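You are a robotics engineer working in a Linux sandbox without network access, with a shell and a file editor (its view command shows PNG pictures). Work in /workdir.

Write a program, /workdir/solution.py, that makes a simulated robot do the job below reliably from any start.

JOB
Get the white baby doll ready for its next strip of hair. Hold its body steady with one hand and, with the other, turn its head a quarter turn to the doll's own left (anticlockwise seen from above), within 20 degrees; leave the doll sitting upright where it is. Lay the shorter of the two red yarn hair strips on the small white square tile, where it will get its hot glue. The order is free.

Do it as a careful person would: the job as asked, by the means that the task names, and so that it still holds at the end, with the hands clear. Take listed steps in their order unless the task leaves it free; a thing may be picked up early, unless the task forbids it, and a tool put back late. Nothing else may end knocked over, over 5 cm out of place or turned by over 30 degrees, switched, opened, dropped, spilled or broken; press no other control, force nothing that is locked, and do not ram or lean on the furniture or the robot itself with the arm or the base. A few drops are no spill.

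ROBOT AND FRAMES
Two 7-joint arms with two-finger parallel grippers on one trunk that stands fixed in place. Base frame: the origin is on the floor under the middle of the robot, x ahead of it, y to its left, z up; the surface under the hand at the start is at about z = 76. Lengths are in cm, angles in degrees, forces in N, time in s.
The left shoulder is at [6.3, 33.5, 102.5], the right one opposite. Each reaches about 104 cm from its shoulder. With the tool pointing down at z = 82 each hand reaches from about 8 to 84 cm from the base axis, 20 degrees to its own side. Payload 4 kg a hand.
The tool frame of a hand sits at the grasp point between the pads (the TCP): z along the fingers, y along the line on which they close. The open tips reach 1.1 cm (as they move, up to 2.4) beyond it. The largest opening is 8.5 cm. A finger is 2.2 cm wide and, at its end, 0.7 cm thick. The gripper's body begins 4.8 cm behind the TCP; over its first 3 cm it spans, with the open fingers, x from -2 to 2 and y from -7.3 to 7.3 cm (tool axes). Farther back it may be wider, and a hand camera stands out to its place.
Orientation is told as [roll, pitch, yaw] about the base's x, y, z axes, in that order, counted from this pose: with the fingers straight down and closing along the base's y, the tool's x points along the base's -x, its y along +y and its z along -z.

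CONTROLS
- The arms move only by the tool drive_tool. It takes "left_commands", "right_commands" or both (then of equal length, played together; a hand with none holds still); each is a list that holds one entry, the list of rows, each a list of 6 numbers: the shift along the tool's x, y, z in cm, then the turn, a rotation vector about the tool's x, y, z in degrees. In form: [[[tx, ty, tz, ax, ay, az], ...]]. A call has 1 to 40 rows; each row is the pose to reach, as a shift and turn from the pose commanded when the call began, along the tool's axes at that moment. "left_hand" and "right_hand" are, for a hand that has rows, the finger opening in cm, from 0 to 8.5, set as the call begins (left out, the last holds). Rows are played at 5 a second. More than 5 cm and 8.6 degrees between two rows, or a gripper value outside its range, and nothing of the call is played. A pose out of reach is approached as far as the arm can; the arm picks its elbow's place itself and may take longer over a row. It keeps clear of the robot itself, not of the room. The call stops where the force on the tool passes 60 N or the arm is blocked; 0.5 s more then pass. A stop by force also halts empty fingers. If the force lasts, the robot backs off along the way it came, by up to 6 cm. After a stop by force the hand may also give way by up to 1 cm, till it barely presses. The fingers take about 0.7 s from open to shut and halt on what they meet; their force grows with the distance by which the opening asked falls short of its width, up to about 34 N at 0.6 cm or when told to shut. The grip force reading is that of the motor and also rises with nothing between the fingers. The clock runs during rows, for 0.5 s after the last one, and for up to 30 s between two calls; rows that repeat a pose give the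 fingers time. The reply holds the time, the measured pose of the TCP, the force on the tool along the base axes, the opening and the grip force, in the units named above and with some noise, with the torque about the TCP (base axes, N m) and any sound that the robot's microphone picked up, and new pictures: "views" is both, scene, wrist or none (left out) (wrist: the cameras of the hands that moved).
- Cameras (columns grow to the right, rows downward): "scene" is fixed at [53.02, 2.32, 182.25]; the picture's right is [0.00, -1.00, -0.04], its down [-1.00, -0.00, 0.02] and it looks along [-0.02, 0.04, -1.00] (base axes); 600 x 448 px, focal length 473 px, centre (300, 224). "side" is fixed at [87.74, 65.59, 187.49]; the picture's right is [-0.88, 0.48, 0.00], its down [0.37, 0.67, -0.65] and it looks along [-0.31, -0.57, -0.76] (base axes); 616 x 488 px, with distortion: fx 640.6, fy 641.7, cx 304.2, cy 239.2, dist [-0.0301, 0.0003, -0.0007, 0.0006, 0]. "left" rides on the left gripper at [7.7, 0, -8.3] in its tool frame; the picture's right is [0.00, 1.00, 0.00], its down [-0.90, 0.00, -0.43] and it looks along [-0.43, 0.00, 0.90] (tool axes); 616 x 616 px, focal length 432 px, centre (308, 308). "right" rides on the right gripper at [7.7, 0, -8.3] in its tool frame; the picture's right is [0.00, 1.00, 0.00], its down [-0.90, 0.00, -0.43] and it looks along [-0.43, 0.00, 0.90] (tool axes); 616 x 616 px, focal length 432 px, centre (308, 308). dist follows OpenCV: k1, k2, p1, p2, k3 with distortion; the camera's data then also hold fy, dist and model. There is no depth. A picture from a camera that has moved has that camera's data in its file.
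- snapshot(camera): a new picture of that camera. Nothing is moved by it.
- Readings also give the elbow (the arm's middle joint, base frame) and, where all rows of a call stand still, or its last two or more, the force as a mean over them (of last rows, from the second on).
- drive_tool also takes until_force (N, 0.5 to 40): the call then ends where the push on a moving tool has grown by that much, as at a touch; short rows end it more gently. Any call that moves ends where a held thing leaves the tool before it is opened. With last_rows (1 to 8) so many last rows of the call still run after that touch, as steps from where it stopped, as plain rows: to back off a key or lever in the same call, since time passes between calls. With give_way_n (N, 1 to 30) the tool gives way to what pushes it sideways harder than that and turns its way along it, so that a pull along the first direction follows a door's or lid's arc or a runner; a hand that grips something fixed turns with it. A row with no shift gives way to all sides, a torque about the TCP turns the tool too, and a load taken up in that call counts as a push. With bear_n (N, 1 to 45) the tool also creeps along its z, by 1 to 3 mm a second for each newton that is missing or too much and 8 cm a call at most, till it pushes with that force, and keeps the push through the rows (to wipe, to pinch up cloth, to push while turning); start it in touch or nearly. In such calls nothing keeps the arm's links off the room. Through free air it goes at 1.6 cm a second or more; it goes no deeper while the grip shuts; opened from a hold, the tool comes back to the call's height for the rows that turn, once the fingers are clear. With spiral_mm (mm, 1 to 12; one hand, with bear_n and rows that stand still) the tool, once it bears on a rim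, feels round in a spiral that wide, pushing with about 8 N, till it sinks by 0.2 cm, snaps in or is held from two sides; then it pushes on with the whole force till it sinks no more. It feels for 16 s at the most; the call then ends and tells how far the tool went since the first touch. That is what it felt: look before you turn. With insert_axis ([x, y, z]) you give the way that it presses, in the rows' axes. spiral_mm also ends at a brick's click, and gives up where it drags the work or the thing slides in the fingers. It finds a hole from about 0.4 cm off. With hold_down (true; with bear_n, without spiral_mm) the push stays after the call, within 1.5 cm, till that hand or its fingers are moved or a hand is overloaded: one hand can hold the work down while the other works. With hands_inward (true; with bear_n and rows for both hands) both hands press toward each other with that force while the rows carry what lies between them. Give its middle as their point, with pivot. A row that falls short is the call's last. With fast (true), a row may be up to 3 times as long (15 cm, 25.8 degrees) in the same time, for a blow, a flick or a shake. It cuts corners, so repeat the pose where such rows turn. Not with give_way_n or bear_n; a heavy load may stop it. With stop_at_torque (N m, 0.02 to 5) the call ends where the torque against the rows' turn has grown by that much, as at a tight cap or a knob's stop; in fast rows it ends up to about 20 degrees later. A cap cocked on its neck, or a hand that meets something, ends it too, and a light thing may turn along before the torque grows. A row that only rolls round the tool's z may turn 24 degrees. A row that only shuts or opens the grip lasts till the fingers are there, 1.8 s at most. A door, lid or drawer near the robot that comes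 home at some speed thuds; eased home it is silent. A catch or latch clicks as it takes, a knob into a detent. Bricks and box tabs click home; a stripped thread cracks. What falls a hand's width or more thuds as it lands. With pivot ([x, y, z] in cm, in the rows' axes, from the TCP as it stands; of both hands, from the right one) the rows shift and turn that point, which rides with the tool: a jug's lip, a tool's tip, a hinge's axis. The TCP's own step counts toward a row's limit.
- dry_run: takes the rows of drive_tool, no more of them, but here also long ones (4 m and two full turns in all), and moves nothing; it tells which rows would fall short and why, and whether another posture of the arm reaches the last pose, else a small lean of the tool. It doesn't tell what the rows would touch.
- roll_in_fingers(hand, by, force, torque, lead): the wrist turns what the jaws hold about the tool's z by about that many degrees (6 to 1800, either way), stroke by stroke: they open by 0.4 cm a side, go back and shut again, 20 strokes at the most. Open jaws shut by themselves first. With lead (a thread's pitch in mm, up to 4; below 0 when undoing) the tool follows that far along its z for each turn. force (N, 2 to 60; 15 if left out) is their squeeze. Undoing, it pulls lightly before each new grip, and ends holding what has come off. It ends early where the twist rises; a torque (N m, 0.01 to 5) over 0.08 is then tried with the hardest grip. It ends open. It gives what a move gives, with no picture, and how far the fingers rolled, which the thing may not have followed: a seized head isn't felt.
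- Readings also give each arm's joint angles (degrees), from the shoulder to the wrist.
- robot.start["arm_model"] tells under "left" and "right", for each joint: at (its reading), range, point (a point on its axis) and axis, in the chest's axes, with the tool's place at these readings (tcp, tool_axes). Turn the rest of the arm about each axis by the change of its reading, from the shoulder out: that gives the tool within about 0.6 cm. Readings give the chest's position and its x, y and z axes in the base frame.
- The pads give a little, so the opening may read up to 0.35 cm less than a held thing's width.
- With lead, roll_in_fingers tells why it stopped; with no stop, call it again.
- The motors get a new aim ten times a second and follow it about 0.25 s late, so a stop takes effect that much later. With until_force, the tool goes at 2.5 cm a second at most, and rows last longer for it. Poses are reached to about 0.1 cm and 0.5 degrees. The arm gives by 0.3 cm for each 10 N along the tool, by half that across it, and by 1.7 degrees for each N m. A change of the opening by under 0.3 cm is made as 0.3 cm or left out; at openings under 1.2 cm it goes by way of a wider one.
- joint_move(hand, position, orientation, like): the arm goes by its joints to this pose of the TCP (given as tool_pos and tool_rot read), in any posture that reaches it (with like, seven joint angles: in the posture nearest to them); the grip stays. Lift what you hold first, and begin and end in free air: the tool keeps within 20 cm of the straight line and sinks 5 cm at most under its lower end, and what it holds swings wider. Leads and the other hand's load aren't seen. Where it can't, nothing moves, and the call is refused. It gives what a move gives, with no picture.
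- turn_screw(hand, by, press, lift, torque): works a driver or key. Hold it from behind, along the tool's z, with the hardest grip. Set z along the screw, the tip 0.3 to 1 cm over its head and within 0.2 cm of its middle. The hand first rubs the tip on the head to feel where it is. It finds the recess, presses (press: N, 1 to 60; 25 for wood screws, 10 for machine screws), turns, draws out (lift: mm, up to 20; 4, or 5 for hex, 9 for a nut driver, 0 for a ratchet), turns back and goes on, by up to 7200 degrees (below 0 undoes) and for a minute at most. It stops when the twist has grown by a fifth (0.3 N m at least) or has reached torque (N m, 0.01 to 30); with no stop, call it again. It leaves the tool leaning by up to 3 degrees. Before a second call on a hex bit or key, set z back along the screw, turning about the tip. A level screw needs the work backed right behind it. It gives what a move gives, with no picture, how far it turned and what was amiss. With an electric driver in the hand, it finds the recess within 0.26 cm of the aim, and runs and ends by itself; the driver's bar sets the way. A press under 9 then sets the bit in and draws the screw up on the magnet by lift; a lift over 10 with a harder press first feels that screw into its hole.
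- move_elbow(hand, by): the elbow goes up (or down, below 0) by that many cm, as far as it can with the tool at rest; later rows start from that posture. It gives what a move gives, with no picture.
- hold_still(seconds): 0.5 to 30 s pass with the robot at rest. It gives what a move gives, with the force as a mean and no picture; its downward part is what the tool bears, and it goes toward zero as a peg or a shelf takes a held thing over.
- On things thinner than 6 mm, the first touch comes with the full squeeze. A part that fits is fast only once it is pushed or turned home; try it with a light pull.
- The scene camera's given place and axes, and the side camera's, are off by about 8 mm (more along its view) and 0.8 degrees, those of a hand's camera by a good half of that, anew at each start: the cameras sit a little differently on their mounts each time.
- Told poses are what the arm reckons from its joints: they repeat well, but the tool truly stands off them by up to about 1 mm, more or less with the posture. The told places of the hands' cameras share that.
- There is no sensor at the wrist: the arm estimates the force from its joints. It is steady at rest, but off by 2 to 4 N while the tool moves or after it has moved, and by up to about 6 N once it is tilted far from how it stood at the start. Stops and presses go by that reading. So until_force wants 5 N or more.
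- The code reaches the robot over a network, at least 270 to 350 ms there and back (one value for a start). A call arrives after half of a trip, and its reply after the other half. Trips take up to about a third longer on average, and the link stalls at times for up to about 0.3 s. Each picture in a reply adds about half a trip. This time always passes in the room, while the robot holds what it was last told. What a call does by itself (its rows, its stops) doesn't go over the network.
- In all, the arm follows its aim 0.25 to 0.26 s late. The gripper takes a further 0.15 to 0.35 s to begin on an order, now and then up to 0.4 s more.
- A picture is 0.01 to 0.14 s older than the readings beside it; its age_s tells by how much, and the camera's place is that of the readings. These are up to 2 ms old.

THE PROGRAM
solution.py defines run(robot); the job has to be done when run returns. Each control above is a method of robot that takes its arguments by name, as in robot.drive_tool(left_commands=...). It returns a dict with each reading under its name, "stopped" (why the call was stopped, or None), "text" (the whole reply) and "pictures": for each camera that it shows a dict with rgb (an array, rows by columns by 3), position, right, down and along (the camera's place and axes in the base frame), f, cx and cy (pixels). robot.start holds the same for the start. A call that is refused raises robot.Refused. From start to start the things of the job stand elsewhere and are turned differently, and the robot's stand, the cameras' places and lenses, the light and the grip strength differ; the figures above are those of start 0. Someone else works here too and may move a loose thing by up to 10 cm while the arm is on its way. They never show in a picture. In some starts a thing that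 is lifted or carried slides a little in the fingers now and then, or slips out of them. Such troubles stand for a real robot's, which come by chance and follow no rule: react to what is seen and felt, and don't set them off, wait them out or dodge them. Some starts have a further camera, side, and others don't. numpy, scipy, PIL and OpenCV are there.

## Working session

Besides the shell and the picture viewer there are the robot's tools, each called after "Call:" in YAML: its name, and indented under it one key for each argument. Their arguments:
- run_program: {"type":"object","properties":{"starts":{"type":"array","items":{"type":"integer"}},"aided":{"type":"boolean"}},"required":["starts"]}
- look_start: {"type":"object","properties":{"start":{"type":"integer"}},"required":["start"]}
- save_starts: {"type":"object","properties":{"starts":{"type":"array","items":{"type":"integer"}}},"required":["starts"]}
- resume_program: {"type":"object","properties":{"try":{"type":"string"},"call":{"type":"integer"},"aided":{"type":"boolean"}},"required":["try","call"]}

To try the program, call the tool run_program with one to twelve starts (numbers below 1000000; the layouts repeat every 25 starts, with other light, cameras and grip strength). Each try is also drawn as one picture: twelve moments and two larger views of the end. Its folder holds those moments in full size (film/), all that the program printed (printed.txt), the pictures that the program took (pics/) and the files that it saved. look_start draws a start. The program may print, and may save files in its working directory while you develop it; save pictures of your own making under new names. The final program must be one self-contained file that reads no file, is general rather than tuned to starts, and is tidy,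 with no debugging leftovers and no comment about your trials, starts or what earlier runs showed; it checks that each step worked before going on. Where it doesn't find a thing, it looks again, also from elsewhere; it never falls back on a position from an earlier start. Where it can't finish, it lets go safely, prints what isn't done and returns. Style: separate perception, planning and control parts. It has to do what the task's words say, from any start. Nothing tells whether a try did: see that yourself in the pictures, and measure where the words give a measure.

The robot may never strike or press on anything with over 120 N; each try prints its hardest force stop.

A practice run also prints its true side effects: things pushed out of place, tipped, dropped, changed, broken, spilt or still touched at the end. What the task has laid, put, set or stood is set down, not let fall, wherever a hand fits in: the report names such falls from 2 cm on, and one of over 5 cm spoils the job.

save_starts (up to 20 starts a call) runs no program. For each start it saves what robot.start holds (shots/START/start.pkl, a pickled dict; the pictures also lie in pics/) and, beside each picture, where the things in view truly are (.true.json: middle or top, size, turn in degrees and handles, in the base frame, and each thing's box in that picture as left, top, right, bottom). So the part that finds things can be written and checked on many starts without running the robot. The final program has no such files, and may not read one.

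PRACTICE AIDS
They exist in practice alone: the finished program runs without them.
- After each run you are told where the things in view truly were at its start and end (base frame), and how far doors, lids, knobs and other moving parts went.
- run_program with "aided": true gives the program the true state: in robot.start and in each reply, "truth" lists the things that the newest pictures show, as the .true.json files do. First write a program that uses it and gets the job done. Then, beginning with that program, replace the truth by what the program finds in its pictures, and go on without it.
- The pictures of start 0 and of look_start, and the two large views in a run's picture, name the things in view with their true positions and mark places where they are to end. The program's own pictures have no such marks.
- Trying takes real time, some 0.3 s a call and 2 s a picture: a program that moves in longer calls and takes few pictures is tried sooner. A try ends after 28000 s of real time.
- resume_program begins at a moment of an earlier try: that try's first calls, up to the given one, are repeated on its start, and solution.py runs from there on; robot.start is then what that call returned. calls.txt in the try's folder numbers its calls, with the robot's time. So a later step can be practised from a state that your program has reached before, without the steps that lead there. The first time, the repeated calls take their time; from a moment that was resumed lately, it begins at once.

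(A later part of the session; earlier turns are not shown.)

```bash
cd /workdir; grep -n -v '^play' runs/012_start103/notes.txt | cut -c1-110 | awk 'NR>24' | grep -v 'doll' | head -90
```

```text
74:strips Strip([80.69 -6.33] A54 L10.7 h73 True) Strip([107.64 -22.08] A82 L19.4 h89 True)
76:close Strip([80.79 -6.25] A55 L10.7 h73 True)
77:pinch right [80.89 -3.33 76.3 ] -2.42 20 1 8.35
80:as before 43.5 1
94:tile Tile([45.1  -2.14] h0 s0.91)
95:close Tile([45.1  -2.14] h0 s0.91)
97:close None
99:strips Strip([70.61 -7.15] A34 L9.0 h-140 True) Strip([107.67 -22.13] A83 L19.6 h89 True)
101:close Strip([71.11 -6.67] A33 L8.9 h-143 True)
102:pinch left [69.21 -8.15 76.3 ] -53.5 20 -1 6.16
106:as before 28.6 1
113:tile Tile([40.7 -2.1] h2 s0.54)
114:tile Tile([65.06 17.16] h-40 s0.54)
115:tile Tile([45.74 -2.46] h2 s0.87)
116:tile Tile([44.06 -2.64] h0 s0.91)
118:tile Tile([39.96 -2.6 ] h14 s0.50)
119:tile Tile([65.24 17.16] h-42 s0.53)
120:tile Tile([45.74 -2.4 ] h-2 s0.68)
121:tile Tile([44.06 -2.64] h0 s0.90)
123:tile Tile([39.72 -2.48] h10 s0.50)
124:tile Tile([65.06 17.16] h-40 s0.53)
125:tile Tile([45.68 -2.34] h2 s0.68)
126:tile Tile([44.06 -2.64] h0 s0.90)
128:tile Tile([39.78 -2.48] h10 s0.51)
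129:tile Tile([65.06 17.16] h-40 s0.53)
130:tile Tile([45.68 -2.28] h0 s0.64)
131:tile Tile([44.06 -2.64] h0 s0.90)
133:tile Tile([39.96 -2.6 ] h14 s0.50)
134:tile Tile([65.24 17.16] h-42 s0.53)
135:tile Tile([45.74 -2.4 ] h-2 s0.66)
136:tile Tile([44.06 -2.64] h0 s0.90)
138:tile Tile([39.84 -2.6 ] h14 s0.51)
139:tile Tile([65.12 17.16] h-40 s0.53)
140:tile Tile([45.68 -2.4 ] h0 s0.66)
141:tile Tile([44.06 -2.64] h0 s0.90)
148:tile Tile([45.12 -2.18] h0 s0.92)
149:close Tile([45.12 -2.18] h0 s0.92)
152:close Strip([48.96  2.52] A24 L5.6 h-160 True)
153:tile Tile([44.74 -2.02] h2 s0.89)
154:pinch right [47.44  1.99 76.3 ] 110 20 1 4.57
158:as before 22.5 0.996
165:tile Tile([40.46 -1.38] h-20 s0.38)
166:tile Tile([60.56  6.24] h-32 s0.37)
167:tile Tile([24.02 -2.34] h10 s0.39)
168:tile Tile([44.06 -2.94] h-2 s0.63)
170:tile Tile([40.08 -1.94] h-14 s0.52)
171:tile Tile([60.56  6.36] h-32 s0.36)
172:tile Tile([21.62 -2.4 ] h4 s0.36)
173:tile Tile([ 71.06 -40.38] h-4 s0.40)
175:tile Tile([44.48 -1.92] h-4 s0.90)
176:tile Tile([21.62 -2.76] h10 s0.34)
177:tile Tile([ 71.06 -40.38] h-4 s0.40)
179:tile Tile([45.12 -2.6 ] h0 s0.57)
181:tile Tile([41.08 -1.96] h-14 s0.53)
183:tile Tile([61.16  6.6 ] h-36 s0.39)
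184:tile Tile([24.08 -2.52] h4 s0.38)
185:tile Tile([44.06 -2.88] h0 s0.58)
187:tile Tile([40.2  -2.18] h-8 s0.55)
188:tile Tile([61.16  6.72] h-38 s0.40)
189:tile Tile([22.4 -3.3] h10 s0.38)
190:tile Tile([ 71.06 -40.38] h-4 s0.40)
192:tile Tile([44.48 -1.92] h-4 s0.89)
193:tile Tile([22.28 -3.3 ] h10 s0.39)
194:tile Tile([ 71.06 -40.38] h-4 s0.40)
196:tile Tile([45.12 -2.6 ] h0 s0.56)
203:tile Tile([45.1  -2.44] h-4 s0.87)
204:close Tile([45.1  -2.44] h-4 s0.87)
206:close Strip([48.42 -6.04] A28 L6.8 h61 True)
207:tile Tile([45.14 -2.4 ] h-2 s0.86)
208:pinch right [47.48 -7.79 76.3 ] -29.1 20 -1 5.65
211:as before 27.4 0.98
218:tile Tile([44.82 -6.2 ] h22 s0.32)
219:tile Tile([60.8   6.84] h-32 s0.36)
220:tile Tile([45.62 -2.34] h-2 s0.67)
221:tile Tile([43.94 -2.46] h-2 s0.85)
223:tile Tile([45. -2.] h-2 s0.78)
225:tile Tile([44.98 -2.08] h0 s0.57)
231:close Strip([44.26 -2.44] A28 L6.3 h141 True)
232:tile Tile([44.9  -2.04] h-2 s0.90)
233:laid [-0.64 -0.4  -0.3 ] 0.508 0.973
235:close Strip([44.34 -2.51] A29 L6.2 h133 True)
236:tile Tile([44.94 -2.  ] h-2 s0.91)
237:pinch right [43.06 -1.24 76.3 ] 43.3 20 1 5.14
240:as before 25.2 0.986
247:tile Tile([41.08 -1.78] h-4 s0.57)
249:tile Tile([45.02 -2.04] h-2 s0.76)
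251:tile Tile([41.04 -1.52] h-14 s0.51)
252:tile Tile([60.86  6.78] h-30 s0.36)
253:tile Tile([21.8  -1.92] h18 s0.35)
254:tile Tile([44.06 -2.76] h-8 s0.52)
```

```bash
cd /workdir; ls; cat build.sh faults.py f1.py notes.py; wc -l src/*.py
```

```text
__pycache__
build.sh
dev.py
exp_common.py
f1.py
faults.py
fitdoll.py
fitmodel.py
grid.py
kin0.py
lib0.py
margins.py
mont.py
notes.py
pics
runs
shots
show.py
sm.sh
solution.py
src
start0
t1.py
t10.py
t2.py
t3.py
t4.py
t5.py
t6.py
t7.py
t8.py
t9.py
tab.py
v
#!/bin/bash
# build.sh [extra files]: development build with notes; build.sh final: without
cd /workdir
if [ "$1" = final ]; then cat src/p*.py | grep -v '^ *NOTE(' > solution.py; else cat src/p*.py notes.py "$@" > solution.py; fi
python3 -m py_compile solution.py && wc -l solution.py


# fault injection (development only), chosen by the start's doll place
def _once(cls, name, before, nth=1):
    old = getattr(cls, name); n = [0]
    def new(self, *a, **k):
        n[0] += 1
        if n[0] == nth:
            r = before(self, *a, **k)
            if r is not None: return r
        return old(self, *a, **k)
    setattr(cls, name, new)
def _drop(share):
    def f(self, pinch):
        rig, h = self.rig, pinch.hand
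        way = self.planner.plan_laying(pinch, self.scout.tile, self.scout.doll)
        rig.move(h, pose_between(h, rig.pose(h), way[0], share), step=2.0)
        rig.set_fingers(h, 3.0); rig.set_fingers(h, 0.0)
        print('FAULT dropped; empty gap', rig.gap(h))
    return f
def _underturn(self, plan):
    global QUARTER_TURN
    QUARTER_TURN = 65.0; HeadTurning.turn_head(self, plan); QUARTER_TURN = 90.0
    print('FAULT underturn'); return True
def _shift_tile(d):
    def f(self, pinch):
        self.scout.tile = replace(self.scout.tile, middle=self.scout.tile.middle + [*d, 0]); print('FAULT tile')
    return f
def _shift_doll(d):
    def f(self, plan):
        self.scout.doll = replace(self.scout.doll, middle=self.scout.doll.middle + [*d, 0]); print('FAULT doll')
    return f
_once(StripLaying, 'carry', _drop(0.3))
_once(HeadTurning, 'turn_head', _underturn)
_once(HeadTurning, 'hold_body', _shift_doll((-5, 8)))


np.set_printoptions(precision=2, suppress=True, linewidth=200)
_LOG = open('notes.txt', 'w')
def NOTE(kind, *a):
    def f(x):
        if isinstance(x, Strip): return 'Strip(%s A%.0f L%.1f h%.0f %s)' % (x.middle[:2], x.area, x.length, x.heading, x.whole)
        if isinstance(x, (Doll, Tile)): return '%s(%s h%.0f s%.2f)' % (type(x).__name__, x.middle[:2], x.heading, x.score)
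        if isinstance(x, (float, np.floating)): return '%.3g' % x
        return str(x)
    if kind == 'play':
        h, n, o, r = a
        a = (h, n, o, r[h + '_tool_pos'], 'q', np.round(r[h + '_joint angles']).astype(int), 'F', r[h + '_wrist_force'], 'gap', r[h + '_finger_gap'], r[h + '_grasp_force'], 't', r['clock'], r['stopped'])
    print(kind, *map(f, a), file=_LOG, flush=True)
   52 src/p0_head.py
  133 src/p1_view.py
  141 src/p2_doll.py
  136 src/p3_flat.py
  257 src/p4_plan.py
  132 src/p5_control.py
  264 src/p6_job.py
 1115 total
```

```bash
cd /workdir; cat src/p0_head.py src/p1_view.py src/p2_doll.py
```

```text
"""Turn the doll's head a quarter turn and lay the shorter yarn strip on the tile.

The file has four parts: perception (pictures to places), planning (places to
hand poses), control (poses to robot calls) and the job itself.
Lengths are in cm, angles in degrees, places in the robot's base frame.
"""

import itertools
from dataclasses import dataclass, replace
from functools import cached_property, partial

import cv2
import numpy as np
from scipy import ndimage
from scipy.spatial import KDTree
from scipy.spatial.transform import Rotation

TABLE_Z = 76.0
UP = np.array([0.0, 0.0, 1.0])
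HANDS = ("left", "right")
SIDE = {"left": 1, "right": -1}


class Trouble(Exception):
    """A step did not go as planned."""


def direction(heading):
    """The level unit vector with that heading."""
    return np.array([np.cos(np.radians(heading)), np.sin(np.radians(heading)), 0.0])


def heading_of(vector):
    return float(np.degrees(np.arctan2(vector[1], vector[0])))


def wrap(angle, period=360.0):
    """The same angle, brought within half a period of zero."""
    return (angle + period / 2) % period - period / 2


def turn_about(axis, angle):
    return Rotation.from_euler(axis, angle, degrees=True).as_matrix()


def level_distance(a, b):
    return float(np.linalg.norm(np.subtract(a, b)[:2]))


def grid_of(*axes):
    """All combinations of the values on the axes, one to a row."""
    return np.stack(np.meshgrid(*axes, indexing="ij"), -1).reshape(-1, len(axes))


# =============================================================================
# Perception
# =============================================================================

CAMERA_IN_TOOL = np.array([7.7, 0.0, -8.3])
CAMERA_AXES_IN_TOOL = np.array([[0.0, 1.0, 0.0], [-0.9026, 0.0, -0.4305], [-0.4305, 0.0, 0.9026]])
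FULL_OPENING = 8.5


def sample(image, pixels):
    """The image's values at (column, row) places of any shape; zero outside it."""
    flat = pixels.reshape(-1, 2).astype(np.float32)
    count = len(flat)
    flat = np.pad(flat, ((0, -count % 1024), (0, 0))).reshape(-1, 1024, 2)
    values = cv2.remap(image, flat, None, cv2.INTER_LINEAR, borderValue=0)
    return values.reshape(-1, *image.shape[2:])[:count].reshape(pixels.shape[:-1] + image.shape[2:])


class View:
    """A picture with its camera's geometry, and the feature images made from it."""

    def __init__(self, picture, mount_shift=None):
        self.rgb = np.asarray(picture["rgb"])[..., :3]
        self.axes = np.array([picture["right"], picture["down"], picture["along"]], float)
        self.origin = np.array(picture["position"], float)
        self.on_hand = mount_shift is not None
        if self.on_hand:
            self.origin += mount_shift @ self.axes
        self.focal = np.array([picture["f"], picture.get("fy", picture["f"])], float)
        self.centre = np.array([picture["cx"], picture["cy"]], float) - 0.5
        self.distortion = picture.get("dist")
        self._edges = {}

    def pixels_of_rays(self, rays):
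        """Pixels of points given in the camera's own axes; far outside for those behind it."""
        depth = rays[..., 2:]
        xy = np.where(depth > 0.1, rays[..., :2] / np.maximum(depth, 0.1), 9.0)
        if self.distortion is not None:
            k1, k2, p1, p2, k3 = self.distortion
            x, y = xy[..., 0], xy[..., 1]
            r2 = np.minimum(x * x + y * y, 2.0)
            gain = 1 + r2 * (k1 + r2 * (k2 + r2 * k3))
            xy = np.stack([x * gain + 2 * p1 * x * y + p2 * (r2 + 2 * x * x),
                           y * gain + 2 * p2 * x * y + p1 * (r2 + 2 * y * y)], -1)
        return xy * self.focal + self.centre

    def project(self, points):
        return self.pixels_of_rays((np.asarray(points, float) - self.origin) @ self.axes.T)

    def shows(self, points, margin=2):
        pixels = self.project(points)
        size = np.array(self.rgb.shape[1::-1])
        return np.all((pixels >= margin) & (pixels < size - 1 - margin), -1)

    def shows_clearly(self, points):
        """Which points are in the picture and not where a hand camera sees its own open fingers."""
        across, down = np.moveaxis((self.project(points) - self.centre) / self.focal, -1, 0)
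        return self.shows(points) & ~(self.on_hand & (down > 0.1) & (np.abs(across) > 0.27))

    def pixels_per_cm(self, point):
        return self.focal[0] / np.linalg.norm(point - self.origin)

    @cached_property
    def balanced(self):
        """Colours as shares of the table mat's colour, which fills most of any view."""
        colours = self.rgb.astype(np.float32) + 4
        coarse = colours[::4, ::4].reshape(-1, 3)
        light = coarse.sum(1)
        return colours / np.median(coarse[light >= np.percentile(light, 45)], axis=0)

    def slopes(self, blur):
        """Slopes of the log colours along columns and rows, and the slope that mere grain has."""
        smooth = np.log(cv2.GaussianBlur(self.balanced, (0, 0), blur) + 0.1)
        along_u = cv2.Sobel(smooth, cv2.CV_32F, 1, 0, scale=1 / 8)
        along_v = cv2.Sobel(smooth, cv2.CV_32F, 0, 1, scale=1 / 8)
        grain = np.median(np.hypot(along_u, along_v)[::3, ::3])
        return along_u, along_v, float(max(grain, 0.002 / blur))

    def edges(self, blur):
        """Edge field blind to which side is lighter: the slope's doubled angle, of length up to 1."""
        if blur not in self._edges:
            u, v, grain = self.slopes(blur)
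            energy = (u * u + v * v).mean(2) + (4 * grain) ** 2
            self._edges[blur] = np.dstack([(u * u - v * v).mean(2), (2 * u * v).mean(2)]) / energy[..., None]
        return self._edges[blur]

    def lightward(self, blur):
        """Edge field that points to the lighter side, of length up to 1."""
        u, v, grain = self.slopes(blur)
        slope = np.dstack([u.mean(2), v.mean(2)])
        return slope / np.sqrt((slope ** 2).sum(2, keepdims=True) + (8 * grain) ** 2)

    @cached_property
    def redness(self):
        """How much of each pixel is red yarn, from 0 to 1; pink and brown count as none."""
        red, green, blue = np.moveaxis(cv2.GaussianBlur(self.balanced, (0, 0), 0.8), 2, 0)
        excess = red - green
        hue = (blue - green) / np.maximum(excess, 1e-3)
        share = (excess / (red + green + 0.1) - 0.05) / 0.25
        return (np.clip(share, 0, 1) * ((hue > -0.35) & (hue < 0.22))).astype(np.float32)


def unit(vectors):
    return vectors / np.maximum(np.linalg.norm(vectors, axis=-1, keepdims=True), 1e-9)


def measure_mount_shift(picture):
    """How far a hand camera sits off its told place, in its own axes, from its open fingers' outline."""
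    view = View(picture)
    field = view.lightward(1.2)
    share = np.linspace(0, 1, 8)[:, None]
    points, tangents, outward = [], [], []
    for side in (-1, 1):
        face = side * FULL_OPENING / 2
        for start, end, out in (((1.02, face + side * 0.1, 0.93), (1.02, face + side * 0.6, 0.93), (1, 0, 0)),
                                ((0.6, face, 1.1), (-0.5, face, 1.1), (0, -side, 0)),
                                ((-1.1, face, 0.4), (-1.1, face, -2.2), (0, -side, 0))):
            points.append(start + share * np.subtract(end, start))
            tangents.append(np.tile(np.subtract(end, start), (len(share), 1)))
            outward.append(np.tile(out, (len(share), 1)))
    points, tangents, outward = (np.vstack(part) @ CAMERA_AXES_IN_TOOL.T for part in (points, tangents, outward))
    points -= CAMERA_AXES_IN_TOOL @ CAMERA_IN_TOOL
    pixels = view.pixels_of_rays(points)
    normals = unit(view.pixels_of_rays(points + 0.01 * tangents) - pixels)[:, ::-1] * [1, -1]
    normals *= np.sign((normals * (view.pixels_of_rays(points + 0.01 * outward) - pixels)).sum(1, keepdims=True))
    shift = np.zeros(3)
    for reach, count in (((1.1, 1.1, 1.8), 31), ((0.1, 0.1, 0.2), 11)):
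        shifts = shift + grid_of(*[np.linspace(-extent, extent, count) for extent in reach])
        scores = (sample(field, view.pixels_of_rays(points - shifts[:, None])) * normals).sum(2).mean(1)
        shift = shifts[np.argmax(scores)]
    return shift


# --- The doll ----------------------------------------------------------------

@dataclass(frozen=True)
class Doll:
    middle: np.ndarray  # the point of the table under its neck
    heading: float  # the way its legs point
    score: float

    def point(self, ahead, up):
        return self.middle + ahead * direction(self.heading) + up * UP


# The doll's shape as chains of balls: (ahead, left, up, radius) from its foot.
DOLL_HEAD = [(0.0, 0.0, 10.1, 2.8), (0.3, 0.0, 9.2, 2.5)]
DOLL_TRUNK = [(-0.25, 0.0, 2.35, 2.7), (-0.2, 0.0, 4.6, 2.5)]
DOLL_ARM = [(-0.1, 2.9, 5.4, 1.05), (1.4, 3.8, 4.3, 0.95), (3.2, 3.9, 3.9, 0.7), (4.9, 3.4, 4.2, 0.55)]
DOLL_LEG = [(0.6, 1.8, 1.3, 1.3), (3.4, 3.0, 1.2, 1.1), (6.0, 2.8, 0.9, 0.75), (6.9, 2.6, 2.4, 0.6)]


def doll_balls():
    """The balls of the doll's shape, the head's first."""
    def chain(joints, steps):
        joints = np.array(joints)
        places = np.linspace(0, len(joints) - 1, steps * (len(joints) - 1) + 1)
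        return np.stack([np.interp(places, np.arange(len(joints)), column) for column in joints.T], 1)

    limbs = np.vstack([chain(DOLL_ARM, 3), chain(DOLL_LEG, 3)])
    return np.vstack([DOLL_HEAD, chain(DOLL_TRUNK, 2), limbs, limbs * [1, -1, 1, 1]])


DOLL_BALLS = doll_balls()


def ball_outlines(eye, centres, radii, count):
    """Points on the outline of each ball as seen from the eye, and the surface normals there."""
    sight = centres - eye
    sine = (radii / np.linalg.norm(sight, axis=1))[:, None, None]
    sight = unit(sight)
    across = unit(np.cross(sight, [0.3, 0.9, 0.3]))
    angles = np.linspace(0, 2 * np.pi, count, endpoint=False)[None, :, None]
    ring = np.cos(angles) * across[:, None] + np.sin(angles) * np.cross(sight, across)[:, None]
    normals = np.sqrt(1 - sine ** 2) * ring - sine * sight[:, None]
    return centres[:, None] + np.reshape(radii, (-1, 1, 1)) * normals, normals


def doll_outline(view, foot, heading, count=24):
    """The visible outline of the doll's shape: points, normals, and the length that each stands for."""
    centres = foot + DOLL_BALLS[:, :3] @ turn_about("z", heading).T
    radii = DOLL_BALLS[:, 3]
    points, normals = (part.reshape(-1, 3) for part in ball_outlines(view.origin, centres, radii, count))
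    back = unit(view.origin - points)
    offsets = centres[None] - points[:, None]
    ahead = np.maximum(np.einsum("pbk,pk->pb", offsets, back), 0)
    miss = (offsets ** 2).sum(2) - ahead ** 2
    visible = np.all(miss > (radii - 0.015) ** 2, 1) & (points[:, 2] > TABLE_Z + 0.2)
    return points[visible], normals[visible], np.repeat(radii, count)[visible]


def edge_support(view, blur, points, normals):
    """How well the picture's edges run along an outline at each of its points, from -1 to 1."""
    pixels = view.project(points)
    u, v = np.moveaxis(unit(view.project(points + 0.01 * normals) - pixels), -1, 0)
    field = sample(view.edges(blur), pixels)
    return field[..., 0] * (u * u - v * v) + field[..., 1] * 2 * u * v


def blur_for(view, point, length):
    """The blur, in pixels and of a few sizes only, that suits features of that length at the point."""
    sizes = np.array([0.8, 1.2, 1.8, 2.7, 4.0])
    return float(sizes[np.argmin(np.abs(np.log(sizes / (length * view.pixels_per_cm(point)))))])


def head_candidates(view, middle, reach, count):
    """The places on the table over which the picture shows something most like a light ball."""
    step = 0.3
    axis = np.arange(-reach, reach + step / 2, step)
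    _, _, height, radius = DOLL_HEAD[0]
    centres = grid_of(middle[0] + axis, middle[1] + axis, [TABLE_Z + height])
    seen = view.shows(centres) & (np.linalg.norm(centres - view.origin, axis=1) > 3 * radius)
    if not seen.any():
        return []
    shown = centres[seen]
    blur = blur_for(view, shown.mean(0), 0.12)
    roundness = edge_support(view, blur, *ball_outlines(view.origin, shown, np.full(len(shown), radius), 24)).mean(1)
    whiteness = sample(cv2.blur(view.balanced, (7, 7)).min(2), view.project(shown))
    scores = np.full(len(centres), -1.0)
    scores[seen] = np.where(whiteness > 0.75, roundness, -1)
    image = scores.reshape(len(axis), -1)
    peaks = np.flatnonzero((image == ndimage.maximum_filter(image, 9)) & (image > 0.1))
    return [centres[peak] - height * UP for peak in peaks[np.argsort(-scores[peaks])][:count]]


def fit_doll(views, foot, headings, reach, step, sharpness):
    """The pose, of those headings and of the places around the foot, whose outline fits the views best."""
    axis = np.arange(-reach, reach + step / 2, step)
    shifts = grid_of(axis, axis, [0.0])
    best = None
    for heading in headings:
        scores = np.zeros(len(shifts))
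        for view in views:
            points, normals, lengths = doll_outline(view, foot, heading)
            support = edge_support(view, blur_for(view, foot + 6 * UP, sharpness), points + shifts[:, None], normals)
            scores += support @ lengths / lengths.sum() / len(views)
        if best is None or scores.max() > best.score:
            best = Doll(foot + shifts[np.argmax(scores)], float(wrap(heading)), float(scores.max()))
    return best


def refine_doll(views, doll):
    doll = fit_doll(views, doll.middle, doll.heading + np.arange(-12, 13, 3), 0.45, 0.15, 0.12)
    return fit_doll(views, doll.middle, doll.heading + np.arange(-3, 4), 0.15, 0.05, 0.08)


def find_doll(view, middle, reach):
    """The doll, if the view shows it sitting upright within reach of the middle."""
    fits = [fit_doll([view], foot, np.arange(0, 360, 10), 0.25, 0.25, 0.15)
            for foot in head_candidates(view, middle, reach, 5)]
    doll = refine_doll([view], max(fits, key=lambda fit: fit.score)) if fits else None
    return doll if doll and doll.score >= 0.3 else None


def measure_head_turn(view, doll):
    """How far the head is turned to the doll's left, by where its left ear shows; None if it doesn't.

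    At the ear's height the head is smooth but for the ear's rim.
    """
    facing = heading_of(view.origin - doll.middle)
    headings = facing + np.arange(-40, 41)
    rays = np.array([direction(heading) for heading in headings])
    band = doll.middle + 2.7 * rays + np.arange(8.9, 9.9, 0.05)[:, None, None] * UP
    shade = np.log(sample(view.balanced.mean(2), view.project(band)) + 0.1)
    slopes = ndimage.gaussian_filter(shade, (1.5, 1.0), order=(0, 1), mode="nearest")
    slopes -= ndimage.gaussian_filter1d(slopes, 6, axis=1, mode="nearest")
    roughness = np.sqrt(ndimage.gaussian_filter1d((slopes ** 2).mean(0), 4, mode="nearest"))
    peak = 8 + int(np.argmax(roughness[8:-8]))
    NOTE("ear", headings[peak], roughness[peak], np.percentile(roughness, 30))
    if not view.shows(band).all() or roughness[peak] < 3 * np.percentile(roughness, 30):
        return None
    return float(wrap(headings[peak] - 90 - doll.heading))
```

```bash
cd /workdir; cat src/p3_flat.py src/p4_plan.py
```

```text
# --- The tile and the strips -------------------------------------------------

TILE_SIDE = 7.5
TILE_TOP = TABLE_Z + 0.6


@dataclass(frozen=True)
class Tile:
    middle: np.ndarray  # of its top face
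    heading: float  # of one of its edges
    score: float

    def covers(self, points):
        offsets = (np.asarray(points) - self.middle) @ turn_about("z", self.heading)
        return np.all(np.abs(offsets[..., :2]) <= TILE_SIDE / 2, -1)


@dataclass(frozen=True)
class Strip:
    cells: np.ndarray  # the points of the table that it covers
    area: float
    whole: bool  # no part of it is out of sight

    @cached_property
    def middle(self):
        return self.cells.mean(0)

    @cached_property
    def heading(self):
        """The heading of its long axis."""
        return heading_of(np.linalg.eigh(np.cov(self.cells[:, :2].T))[1][:, 1])

    def extent(self, heading):
        return float(np.ptp(self.cells @ direction(heading)))

    @property
    def length(self):
        return self.extent(self.heading)

    def moved_to(self, place):
        return replace(self, cells=self.cells + (place - self.middle) * [1, 1, 0])


def level_cells(middle, reach, step, height):
    """A level square grid of points; its rows run along x and its columns along y."""
    axis = np.arange(-reach, reach + step / 2, step)
    return grid_of(middle[0] + axis, middle[1] + axis, [height]).reshape(len(axis), len(axis), 3)


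def round_patch(radius):
    offsets = np.arange(-int(radius), int(radius) + 1)
    return (np.hypot(*np.meshgrid(offsets, offsets)) <= radius).astype(np.uint8)


def fit_tile(view, middle, reach, step, headings):
    """The best fit of a light square's outline; parts under yarn or out of sight are left out."""
    cells = level_cells(middle, reach + TILE_SIDE, step, TILE_TOP)
    pixels = view.project(cells)
    yarn = cv2.dilate(sample(view.redness, pixels), round_patch(0.5 / step)) > 0.3
    usable = (view.shows_clearly(cells) & ~yarn).astype(np.float32)
    shade = np.log(sample(cv2.GaussianBlur(view.balanced.mean(2), (0, 0), 0.8), pixels) + 0.1)
    slopes = np.array(np.gradient(ndimage.gaussian_filter(shade, 0.8), step))
    slopes *= usable / np.sqrt((slopes ** 2).sum(0) + (0.03 / step) ** 2)
    axis = np.arange(-int(0.8 * TILE_SIDE / step), int(0.8 * TILE_SIDE / step) + 1) * step
    offsets = grid_of(axis, axis, [0.0]).reshape(len(axis), len(axis), 3)
    in_reach = np.abs(cells - cells.mean((0, 1))).max(2) <= reach
    best = None
    for heading in headings:
        sides = []
        for outward in heading + np.arange(0, 360, 90):
            out, along = offsets @ direction(outward), offsets @ direction(outward + 90)
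            edge = np.maximum(1 - np.abs(out - TILE_SIDE / 2) / step, 0) * (np.abs(along) < 0.45 * TILE_SIDE)
            edge /= edge.sum()
            inward = -np.tensordot(direction(outward)[:2], slopes, 1).astype(np.float32)
            sides.append([cv2.filter2D(image, -1, edge, borderType=cv2.BORDER_CONSTANT) for image in (inward, usable)])
        support, seen = np.swapaxes(sides, 0, 1)
        weakest = ((support + 0.1) / (seen + 0.2)).min(0)
        scores = np.where(in_reach, (support.sum(0) / np.maximum(seen.sum(0), 2.0) + weakest) / 2, -1)
        if best is None or scores.max() > best.score:
            best = Tile(cells.reshape(-1, 3)[np.argmax(scores)], float(wrap(heading, 90)), float(scores.max()))
    return best


def find_tile(view, middle, reach):
    """The tile, if the view shows it within reach of the middle."""
    tile = fit_tile(view, middle, reach, 0.3, np.arange(0, 90, 6))
    tile = fit_tile(view, tile.middle, 0.6, 0.12, tile.heading + np.arange(-4, 5, 2))
    NOTE("tile", tile)
    return tile if tile.score >= 0.56 else None


def find_red_patches(view, middle, reach):
    """The patches of red, as if they lay on the table, that are large and broad enough for a strip."""
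    step = 0.2
    cells = level_cells(middle, reach, step, TABLE_Z + 0.3)
    clear = view.shows_clearly(cells)
    red = ndimage.gaussian_filter(sample(view.redness, view.project(cells)) * clear, 0.3 / step) > 0.3
    red = cv2.morphologyEx(red.astype(np.uint8), cv2.MORPH_CLOSE, round_patch(0.7 / step))
    red = cv2.morphologyEx(red, cv2.MORPH_OPEN, round_patch(0.6 / step))
    inside = ndimage.binary_erosion(clear, iterations=3)
    labels, count = ndimage.label(red)
    patches = [labels == label for label in range(1, count + 1)]
    return [Strip(cells[patch], patch.sum() * step ** 2, bool(inside[patch].all()))
            for patch in patches if patch.sum() * step ** 2 >= 10]


def find_strip(view, middle, reach, length_limit):
    """The red patch nearest to the middle that is within reach and short enough, if there is one."""
    patches = [patch for patch in find_red_patches(view, middle, reach + 12)
               if level_distance(patch.middle, middle) <= reach and patch.length < length_limit]
    return min(patches, key=lambda patch: level_distance(patch.middle, middle), default=None)


def lies_as_before(view, strip):
    """Whether the red that a close view shows around the strip's place is the strip as it was."""
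    step = 0.3
    cells = level_cells(strip.middle, 8, step, strip.middle[2]).reshape(-1, 3)
    red = cells[sample(view.redness, view.project(cells)) > 0.5]
    if len(red) * step ** 2 < 0.3 * strip.area:
        return False
    NOTE("as before", len(red) * 0.09, np.mean(KDTree(strip.cells).query(red)[0] < 0.8))
    return np.mean(KDTree(strip.cells).query(red)[0] < 0.8) > 0.85


def lying_strips(left_patches, right_patches):
    """The patches that look the same from both sides, as only flat things do; the shortest first."""
    strips = []
    for left, right in itertools.product(left_patches, right_patches):
        alike = (level_distance(left.middle, right.middle) < 4 and abs(np.log(left.area / right.area)) < 0.5
                 and abs(wrap(left.heading - right.heading, 180)) < 25)
        known = any(level_distance(left.middle, strip.middle) < 6 for strip in strips)
        if alike and not known and (left.whole or right.whole):
            strips.append(max(left, right, key=lambda patch: (patch.whole, patch.length)))
    return sorted(strips, key=lambda strip: strip.length)


# =============================================================================
# Planning
# =============================================================================

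SAFE_Z = TABLE_Z + 17.0  # a hand at this height passes over the doll
HIGH_Z = TABLE_Z + 28.0  # from this height on an arm may swing by its joints
HOVER = 4.0  # how high over the strip the last look at it is taken
UPPER_ARM, FOREARM = 42.1, 31.4
ARM_SPAN = (28.0, 72.0)  # how near to and how far from its shoulder a wrist gets
WRIST_IN_TOOL = np.array([0.0, 0.0, -31.0])
TIP_IN_TOOL = np.array([-1.1, 0.0, 2.3])  # the lowest corner of a leaning hand's shut fingers

# The hand's shape as balls: (x, y, z, radius) in its tool frame.
HAND_BALLS = np.array([(0, 0, 0.5, 2.0), (0, 0, -3.5, 3.5), (0, 2, -6.5, 3.3), (0, -2, -6.5, 3.3),
                       (-2, 0, -10, 4.5), (8.4, 0, -10, 3.8), (0, 0, -16, 5.0), (0, 0, -24, 5.0)])


@dataclass(frozen=True)
class Pose:
    position: np.ndarray
    axes: np.ndarray  # the tool's x, y and z as columns

    def point(self, in_tool):
        return self.position + np.asarray(in_tool) @ self.axes.T

    def shifted(self, shift):
        return Pose(self.position + shift, self.axes)

    def drawn_back(self, distance):
        return self.shifted(-distance * self.axes[:, 2])

    def at_height(self, z):
        return self.shifted((z - self.position[2]) * UP)

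    def turned(self, pivot, angle):
        """This pose turned about the upright line through the pivot."""
        turn = turn_about("z", angle)
        return Pose(pivot + turn @ (self.position - pivot), turn @ self.axes)

    def row_to(self, other):
        """The shift and the turn that lead to the other pose, along this one's axes."""
        turn = Rotation.from_matrix(self.axes.T @ other.axes).as_rotvec(degrees=True)
        return np.concatenate([(other.position - self.position) @ self.axes, turn])


def axes_of(swing, camera):
    """Tool axes: fingers down with the camera toward that heading, then swung by a level rotation vector."""
    upright = turn_about("z", camera) @ np.diag([1.0, -1.0, -1.0])
    return Rotation.from_rotvec(swing, degrees=True).as_matrix() @ upright


def attitude(toward, lean, camera=None):
    """Tool axes whose fingers lean toward a heading; the camera rides on that side unless told otherwise."""
    return axes_of(lean * direction(toward - 90), toward if camera is None else camera)


def swing_and_camera(hand, axes):
    """The inverse of axes_of, with the camera's heading counted so as not to cross the wrist's stop."""
    swing = unit(np.cross(-UP, axes[:, 2])) * np.degrees(np.arccos(np.clip(-axes[2, 2], -1, 1)))
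    camera = heading_of(Rotation.from_rotvec(-swing, degrees=True).apply(axes[:, 0]))
    inward = -45 * SIDE[hand]
    return swing, inward + wrap(camera - inward)


def pose_between(hand, start, end, share):
    (swing, camera), (end_swing, end_camera) = (swing_and_camera(hand, pose.axes) for pose in (start, end))
    return Pose(start.position + share * (end.position - start.position),
                axes_of(swing + share * (end_swing - swing), camera + share * (end_camera - camera)))


def steps_along(hand, poses, step, turn):
    """Poses no more than a step and a turn apart, on straight lines from the first pose (left out) on."""
    steps = []
    for start, end in zip(poses, poses[1:]):
        (swing, camera), (end_swing, end_camera) = (swing_and_camera(hand, pose.axes) for pose in (start, end))
        angle = np.linalg.norm(end_swing - swing) + abs(end_camera - camera)
        count = int(np.ceil(max(np.linalg.norm(end.position - start.position) / step, angle / turn, 1)))
        steps += [pose_between(hand, start, end, (index + 1) / count) for index in range(count)]
    return steps


def other_hand(hand):
    return HANDS[1 - HANDS.index(hand)]


def clearance(poses, doll, hang=0.0):
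    """The least gap between the doll and a hand at those poses, with a strip of that length hanging from it."""
    if doll is None:
        return np.inf
    body = doll.middle + DOLL_BALLS[:, :3] @ turn_about("z", doll.heading).T
    centres = np.array([np.vstack([pose.point(HAND_BALLS[:, :3]), pose.point(TIP_IN_TOOL) - 0.6 * hang * UP])
                        for pose in poses])
    radii = np.append(HAND_BALLS[:, 3], 0.45 * hang)
    return float((np.linalg.norm(centres[:, :, None] - body, axis=3) - radii[:, None] - DOLL_BALLS[:, 3]).min())


@dataclass(frozen=True)
class DollPlan:
    """One hand takes the hips from behind; the other watches from above, then takes the head."""
    holder: str
    turner: str
    lean: float  # of the turning hand, where it can't reach straight down
    toward: float  # the heading of that lean halfway through the turn

    @staticmethod
    def behind(doll, distance, height):
        return Pose(doll.point(-distance, height), attitude(doll.heading, 63))

    def on_hips(self, doll):
        return self.behind(doll, 1.8, 2.4)

    def off_hips(self, doll):
        return self.behind(doll, 8.0, 4.5)

    def on_head(self, doll, turn):
        """The fingers take the head aslant, where they miss its ears and its nose."""
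        pose = Pose(doll.point(0, 11.3), attitude(self.toward - 45, self.lean, doll.heading - 45))
        return pose.turned(doll.middle, turn)

    def over_head(self, doll, turn):
        return self.on_head(doll, turn).drawn_back(8.5)


@dataclass(frozen=True)
class Pinch:
    """A pinch near one end of the strip, from which it hangs straight and can be trailed out flat again."""
    hand: str
    strip: Strip
    toward: float  # the heading of the hand's lean
    lean: float
    end: int  # 1 for the end on the left of that heading, -1 for the other

    @cached_property
    def along(self):
        """The line on which the fingers shut, pointing to the pinched end."""
        return self.end * direction(self.toward + 90)

    @cached_property
    def place(self):
        aim = self.strip.middle + 0.28 * self.strip.extent(self.toward + 90) * self.along
        return self.strip.cells[np.argmin(np.linalg.norm(self.strip.cells - aim, axis=1))]

    @cached_property
    def hang(self):
        """How far the strip will hang down from the fingers."""
        return float(np.linalg.norm(self.strip.cells - self.place, axis=1).max())

    def pose(self, tip, turn=0.0):
        axes = attitude(self.toward + turn, self.lean)
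        return Pose(tip - axes @ TIP_IN_TOOL, axes)

    def over_strip(self, height):
        return self.pose(self.place + (TABLE_Z + height - self.place[2]) * UP)

    def lifted(self):
        """Up and back over the strip's middle, so that it is peeled off the table and hangs just clear."""
        return self.over_strip(self.hang + 1.5).shifted(self.strip.middle - self.place)

    def laying(self, tile, turn):
        """The way over the tile: the free end lands first and the rest is drawn out behind the fingers."""
        rotation = turn_about("z", turn)
        last = tile.middle + rotation @ (self.place - self.strip.middle)
        way = [(1.15, self.hang + 1.0), (1.1, 0.85 * self.hang), (0.6, 0.5 * self.hang), (0.2, 1.0), (0.0, 0.5)]
        return [self.pose(last - back * self.hang * rotation @ self.along + up * UP, turn) for back, up in way]


class Planner:
    """Chooses hands and poses that the arms reach and that keep clear of the doll."""

    def __init__(self, start):
        chest, axes = np.array(start["chest position"]), np.array(start["chest axes"])
        self.shoulder = {hand: chest + np.array(start["arm_model"][hand]["point"][1]) @ axes for hand in HANDS}

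    def reaches(self, hand, poses):
        spans = [np.linalg.norm(pose.point(WRIST_IN_TOOL) - self.shoulder[hand]) for pose in poses]
        return ARM_SPAN[0] <= min(spans) and max(spans) <= ARM_SPAN[1]

    def bearing(self, hand, place):
        return heading_of(place - self.shoulder[hand])

    def nearer_first(self, place):
        return sorted(HANDS, key=lambda hand: level_distance(place, self.shoulder[hand]))

    def elbow_up(self, hand, pose):
        """The joint angles that reach the pose with the elbow at its highest."""
        wrist = pose.point(WRIST_IN_TOOL) - self.shoulder[hand]
        span = np.linalg.norm(wrist)
        cosines = [wrist[2] / span, (span ** 2 + UPPER_ARM ** 2 - FOREARM ** 2) / (2 * span * UPPER_ARM),
                   (span ** 2 - UPPER_ARM ** 2 - FOREARM ** 2) / (2 * UPPER_ARM * FOREARM)]
        slope, lift, bend = np.degrees(np.arccos(np.clip(cosines, -1, 1)))
        forearm = turn_about("z", heading_of(wrist)) @ turn_about("y", slope - lift + bend)
        at_wrist = Rotation.from_matrix(forearm.T @ pose.axes @ turn_about("z", 180))
        roll, pitch, spin = at_wrist.as_euler("ZYZ", degrees=True)
        side = SIDE[hand]
        return np.array([-side * heading_of(wrist), slope - lift, 0.0, bend, side * roll, pitch, side * spin])

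    @staticmethod
    def lookout(hand, swing=0.0, lean=45.0):
        """A pose high on the hand's own side that looks across the table; a hand also waits there."""
        return Pose(np.array([58.0, 30.0 * SIDE[hand], TABLE_Z + 42]), attitude((swing - 28) * SIDE[hand], lean))

    def look_pose(self, hand, place):
        """A pose at the safe height whose camera has the place just above the middle of its picture."""
        for lean in range(10, 71, 10):
            axes = attitude(self.bearing(hand, place), lean)
            sight = axes @ CAMERA_AXES_IN_TOOL.T @ [0.0, -0.2, 1.0]
            camera = axes @ CAMERA_IN_TOOL
            pose = Pose(place + sight * (SAFE_Z + camera[2] - place[2]) / sight[2] - camera, axes)
            if self.reaches(hand, [pose]):
                return pose
        return self.lookout(hand)

    def plan_doll(self, doll):
        for lean, turner in itertools.product((0, 10, 20), self.nearer_first(doll.middle)):
            plan = DollPlan(other_hand(turner), turner, lean, self.bearing(turner, doll.middle))
            turning = [pose(doll, turn) for pose in (plan.over_head, plan.on_head) for turn in (0, 90)]
            if self.reaches(turner, turning) and self.reaches(plan.holder, [plan.on_hips(doll)]):
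                return plan
        raise Trouble("the doll is out of the two hands' reach")

    def plan_pinch(self, strip, tile, doll, first_end):
        """The pinch that leans least, shuts most nearly along the strip and lets it be laid on the tile."""
        choices = itertools.product((20, 30, 40), range(-180, 180, 15), self.nearer_first(strip.middle),
                                    (first_end, -first_end))
        for lean, angle, hand, end in sorted(choices, key=lambda choice: 2 * choice[0] + abs(abs(choice[1]) - 90)):
            pinch = Pinch(hand, strip, wrap(strip.heading + angle), lean, end)
            poses = [pinch.over_strip(0), pinch.over_strip(HOVER), pinch.lifted()]
            if (abs(wrap(pinch.toward - self.bearing(hand, strip.middle))) <= 75 and self.reaches(hand, poses)
                    and clearance(poses, doll) >= 1.5 and self.plan_laying(pinch, tile, doll)):
                return pinch
        raise Trouble("no hand can take the strip where it lies")

    def plan_laying(self, pinch, tile, doll):
        """The way that lays the strip along a diagonal of the tile, else along an edge; None if there is none."""
        def twist(turn):
            return abs(wrap(pinch.toward + turn - self.bearing(pinch.hand, tile.middle)))

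        for line in (tile.heading + 45, tile.heading):
            for turn in sorted(wrap(line - pinch.strip.heading + np.arange(0, 360, 90)), key=twist):
                way = pinch.laying(tile, turn)
                if (twist(turn) <= 100 and self.reaches(pinch.hand, way) and clearance(way, doll) >= 1.5
                        and clearance(way[:1], doll, pinch.hang) >= 0.5):
                    return way
        return None

    def plan_carry(self, pinch, start, end, doll):
        """A low way between two poses, round the doll; over it only where there is no other."""
        aside = direction(heading_of(end.position - start.position) + 90)
        needed = min(3.0, clearance([start, end], doll, pinch.hang) - 0.2)
        for offset in sorted(range(-24, 25, 4), key=abs):
            via = pose_between(pinch.hand, start, end, 0.5).shifted(offset * aside)
            poses = steps_along(pinch.hand, [start, via, end], 2.0, 8.0)
            if self.reaches(pinch.hand, poses) and clearance(poses, doll, pinch.hang) >= needed:
                return [via, end]
        return [start.at_height(SAFE_Z + pinch.hang), end.at_height(SAFE_Z + pinch.hang), end]
```

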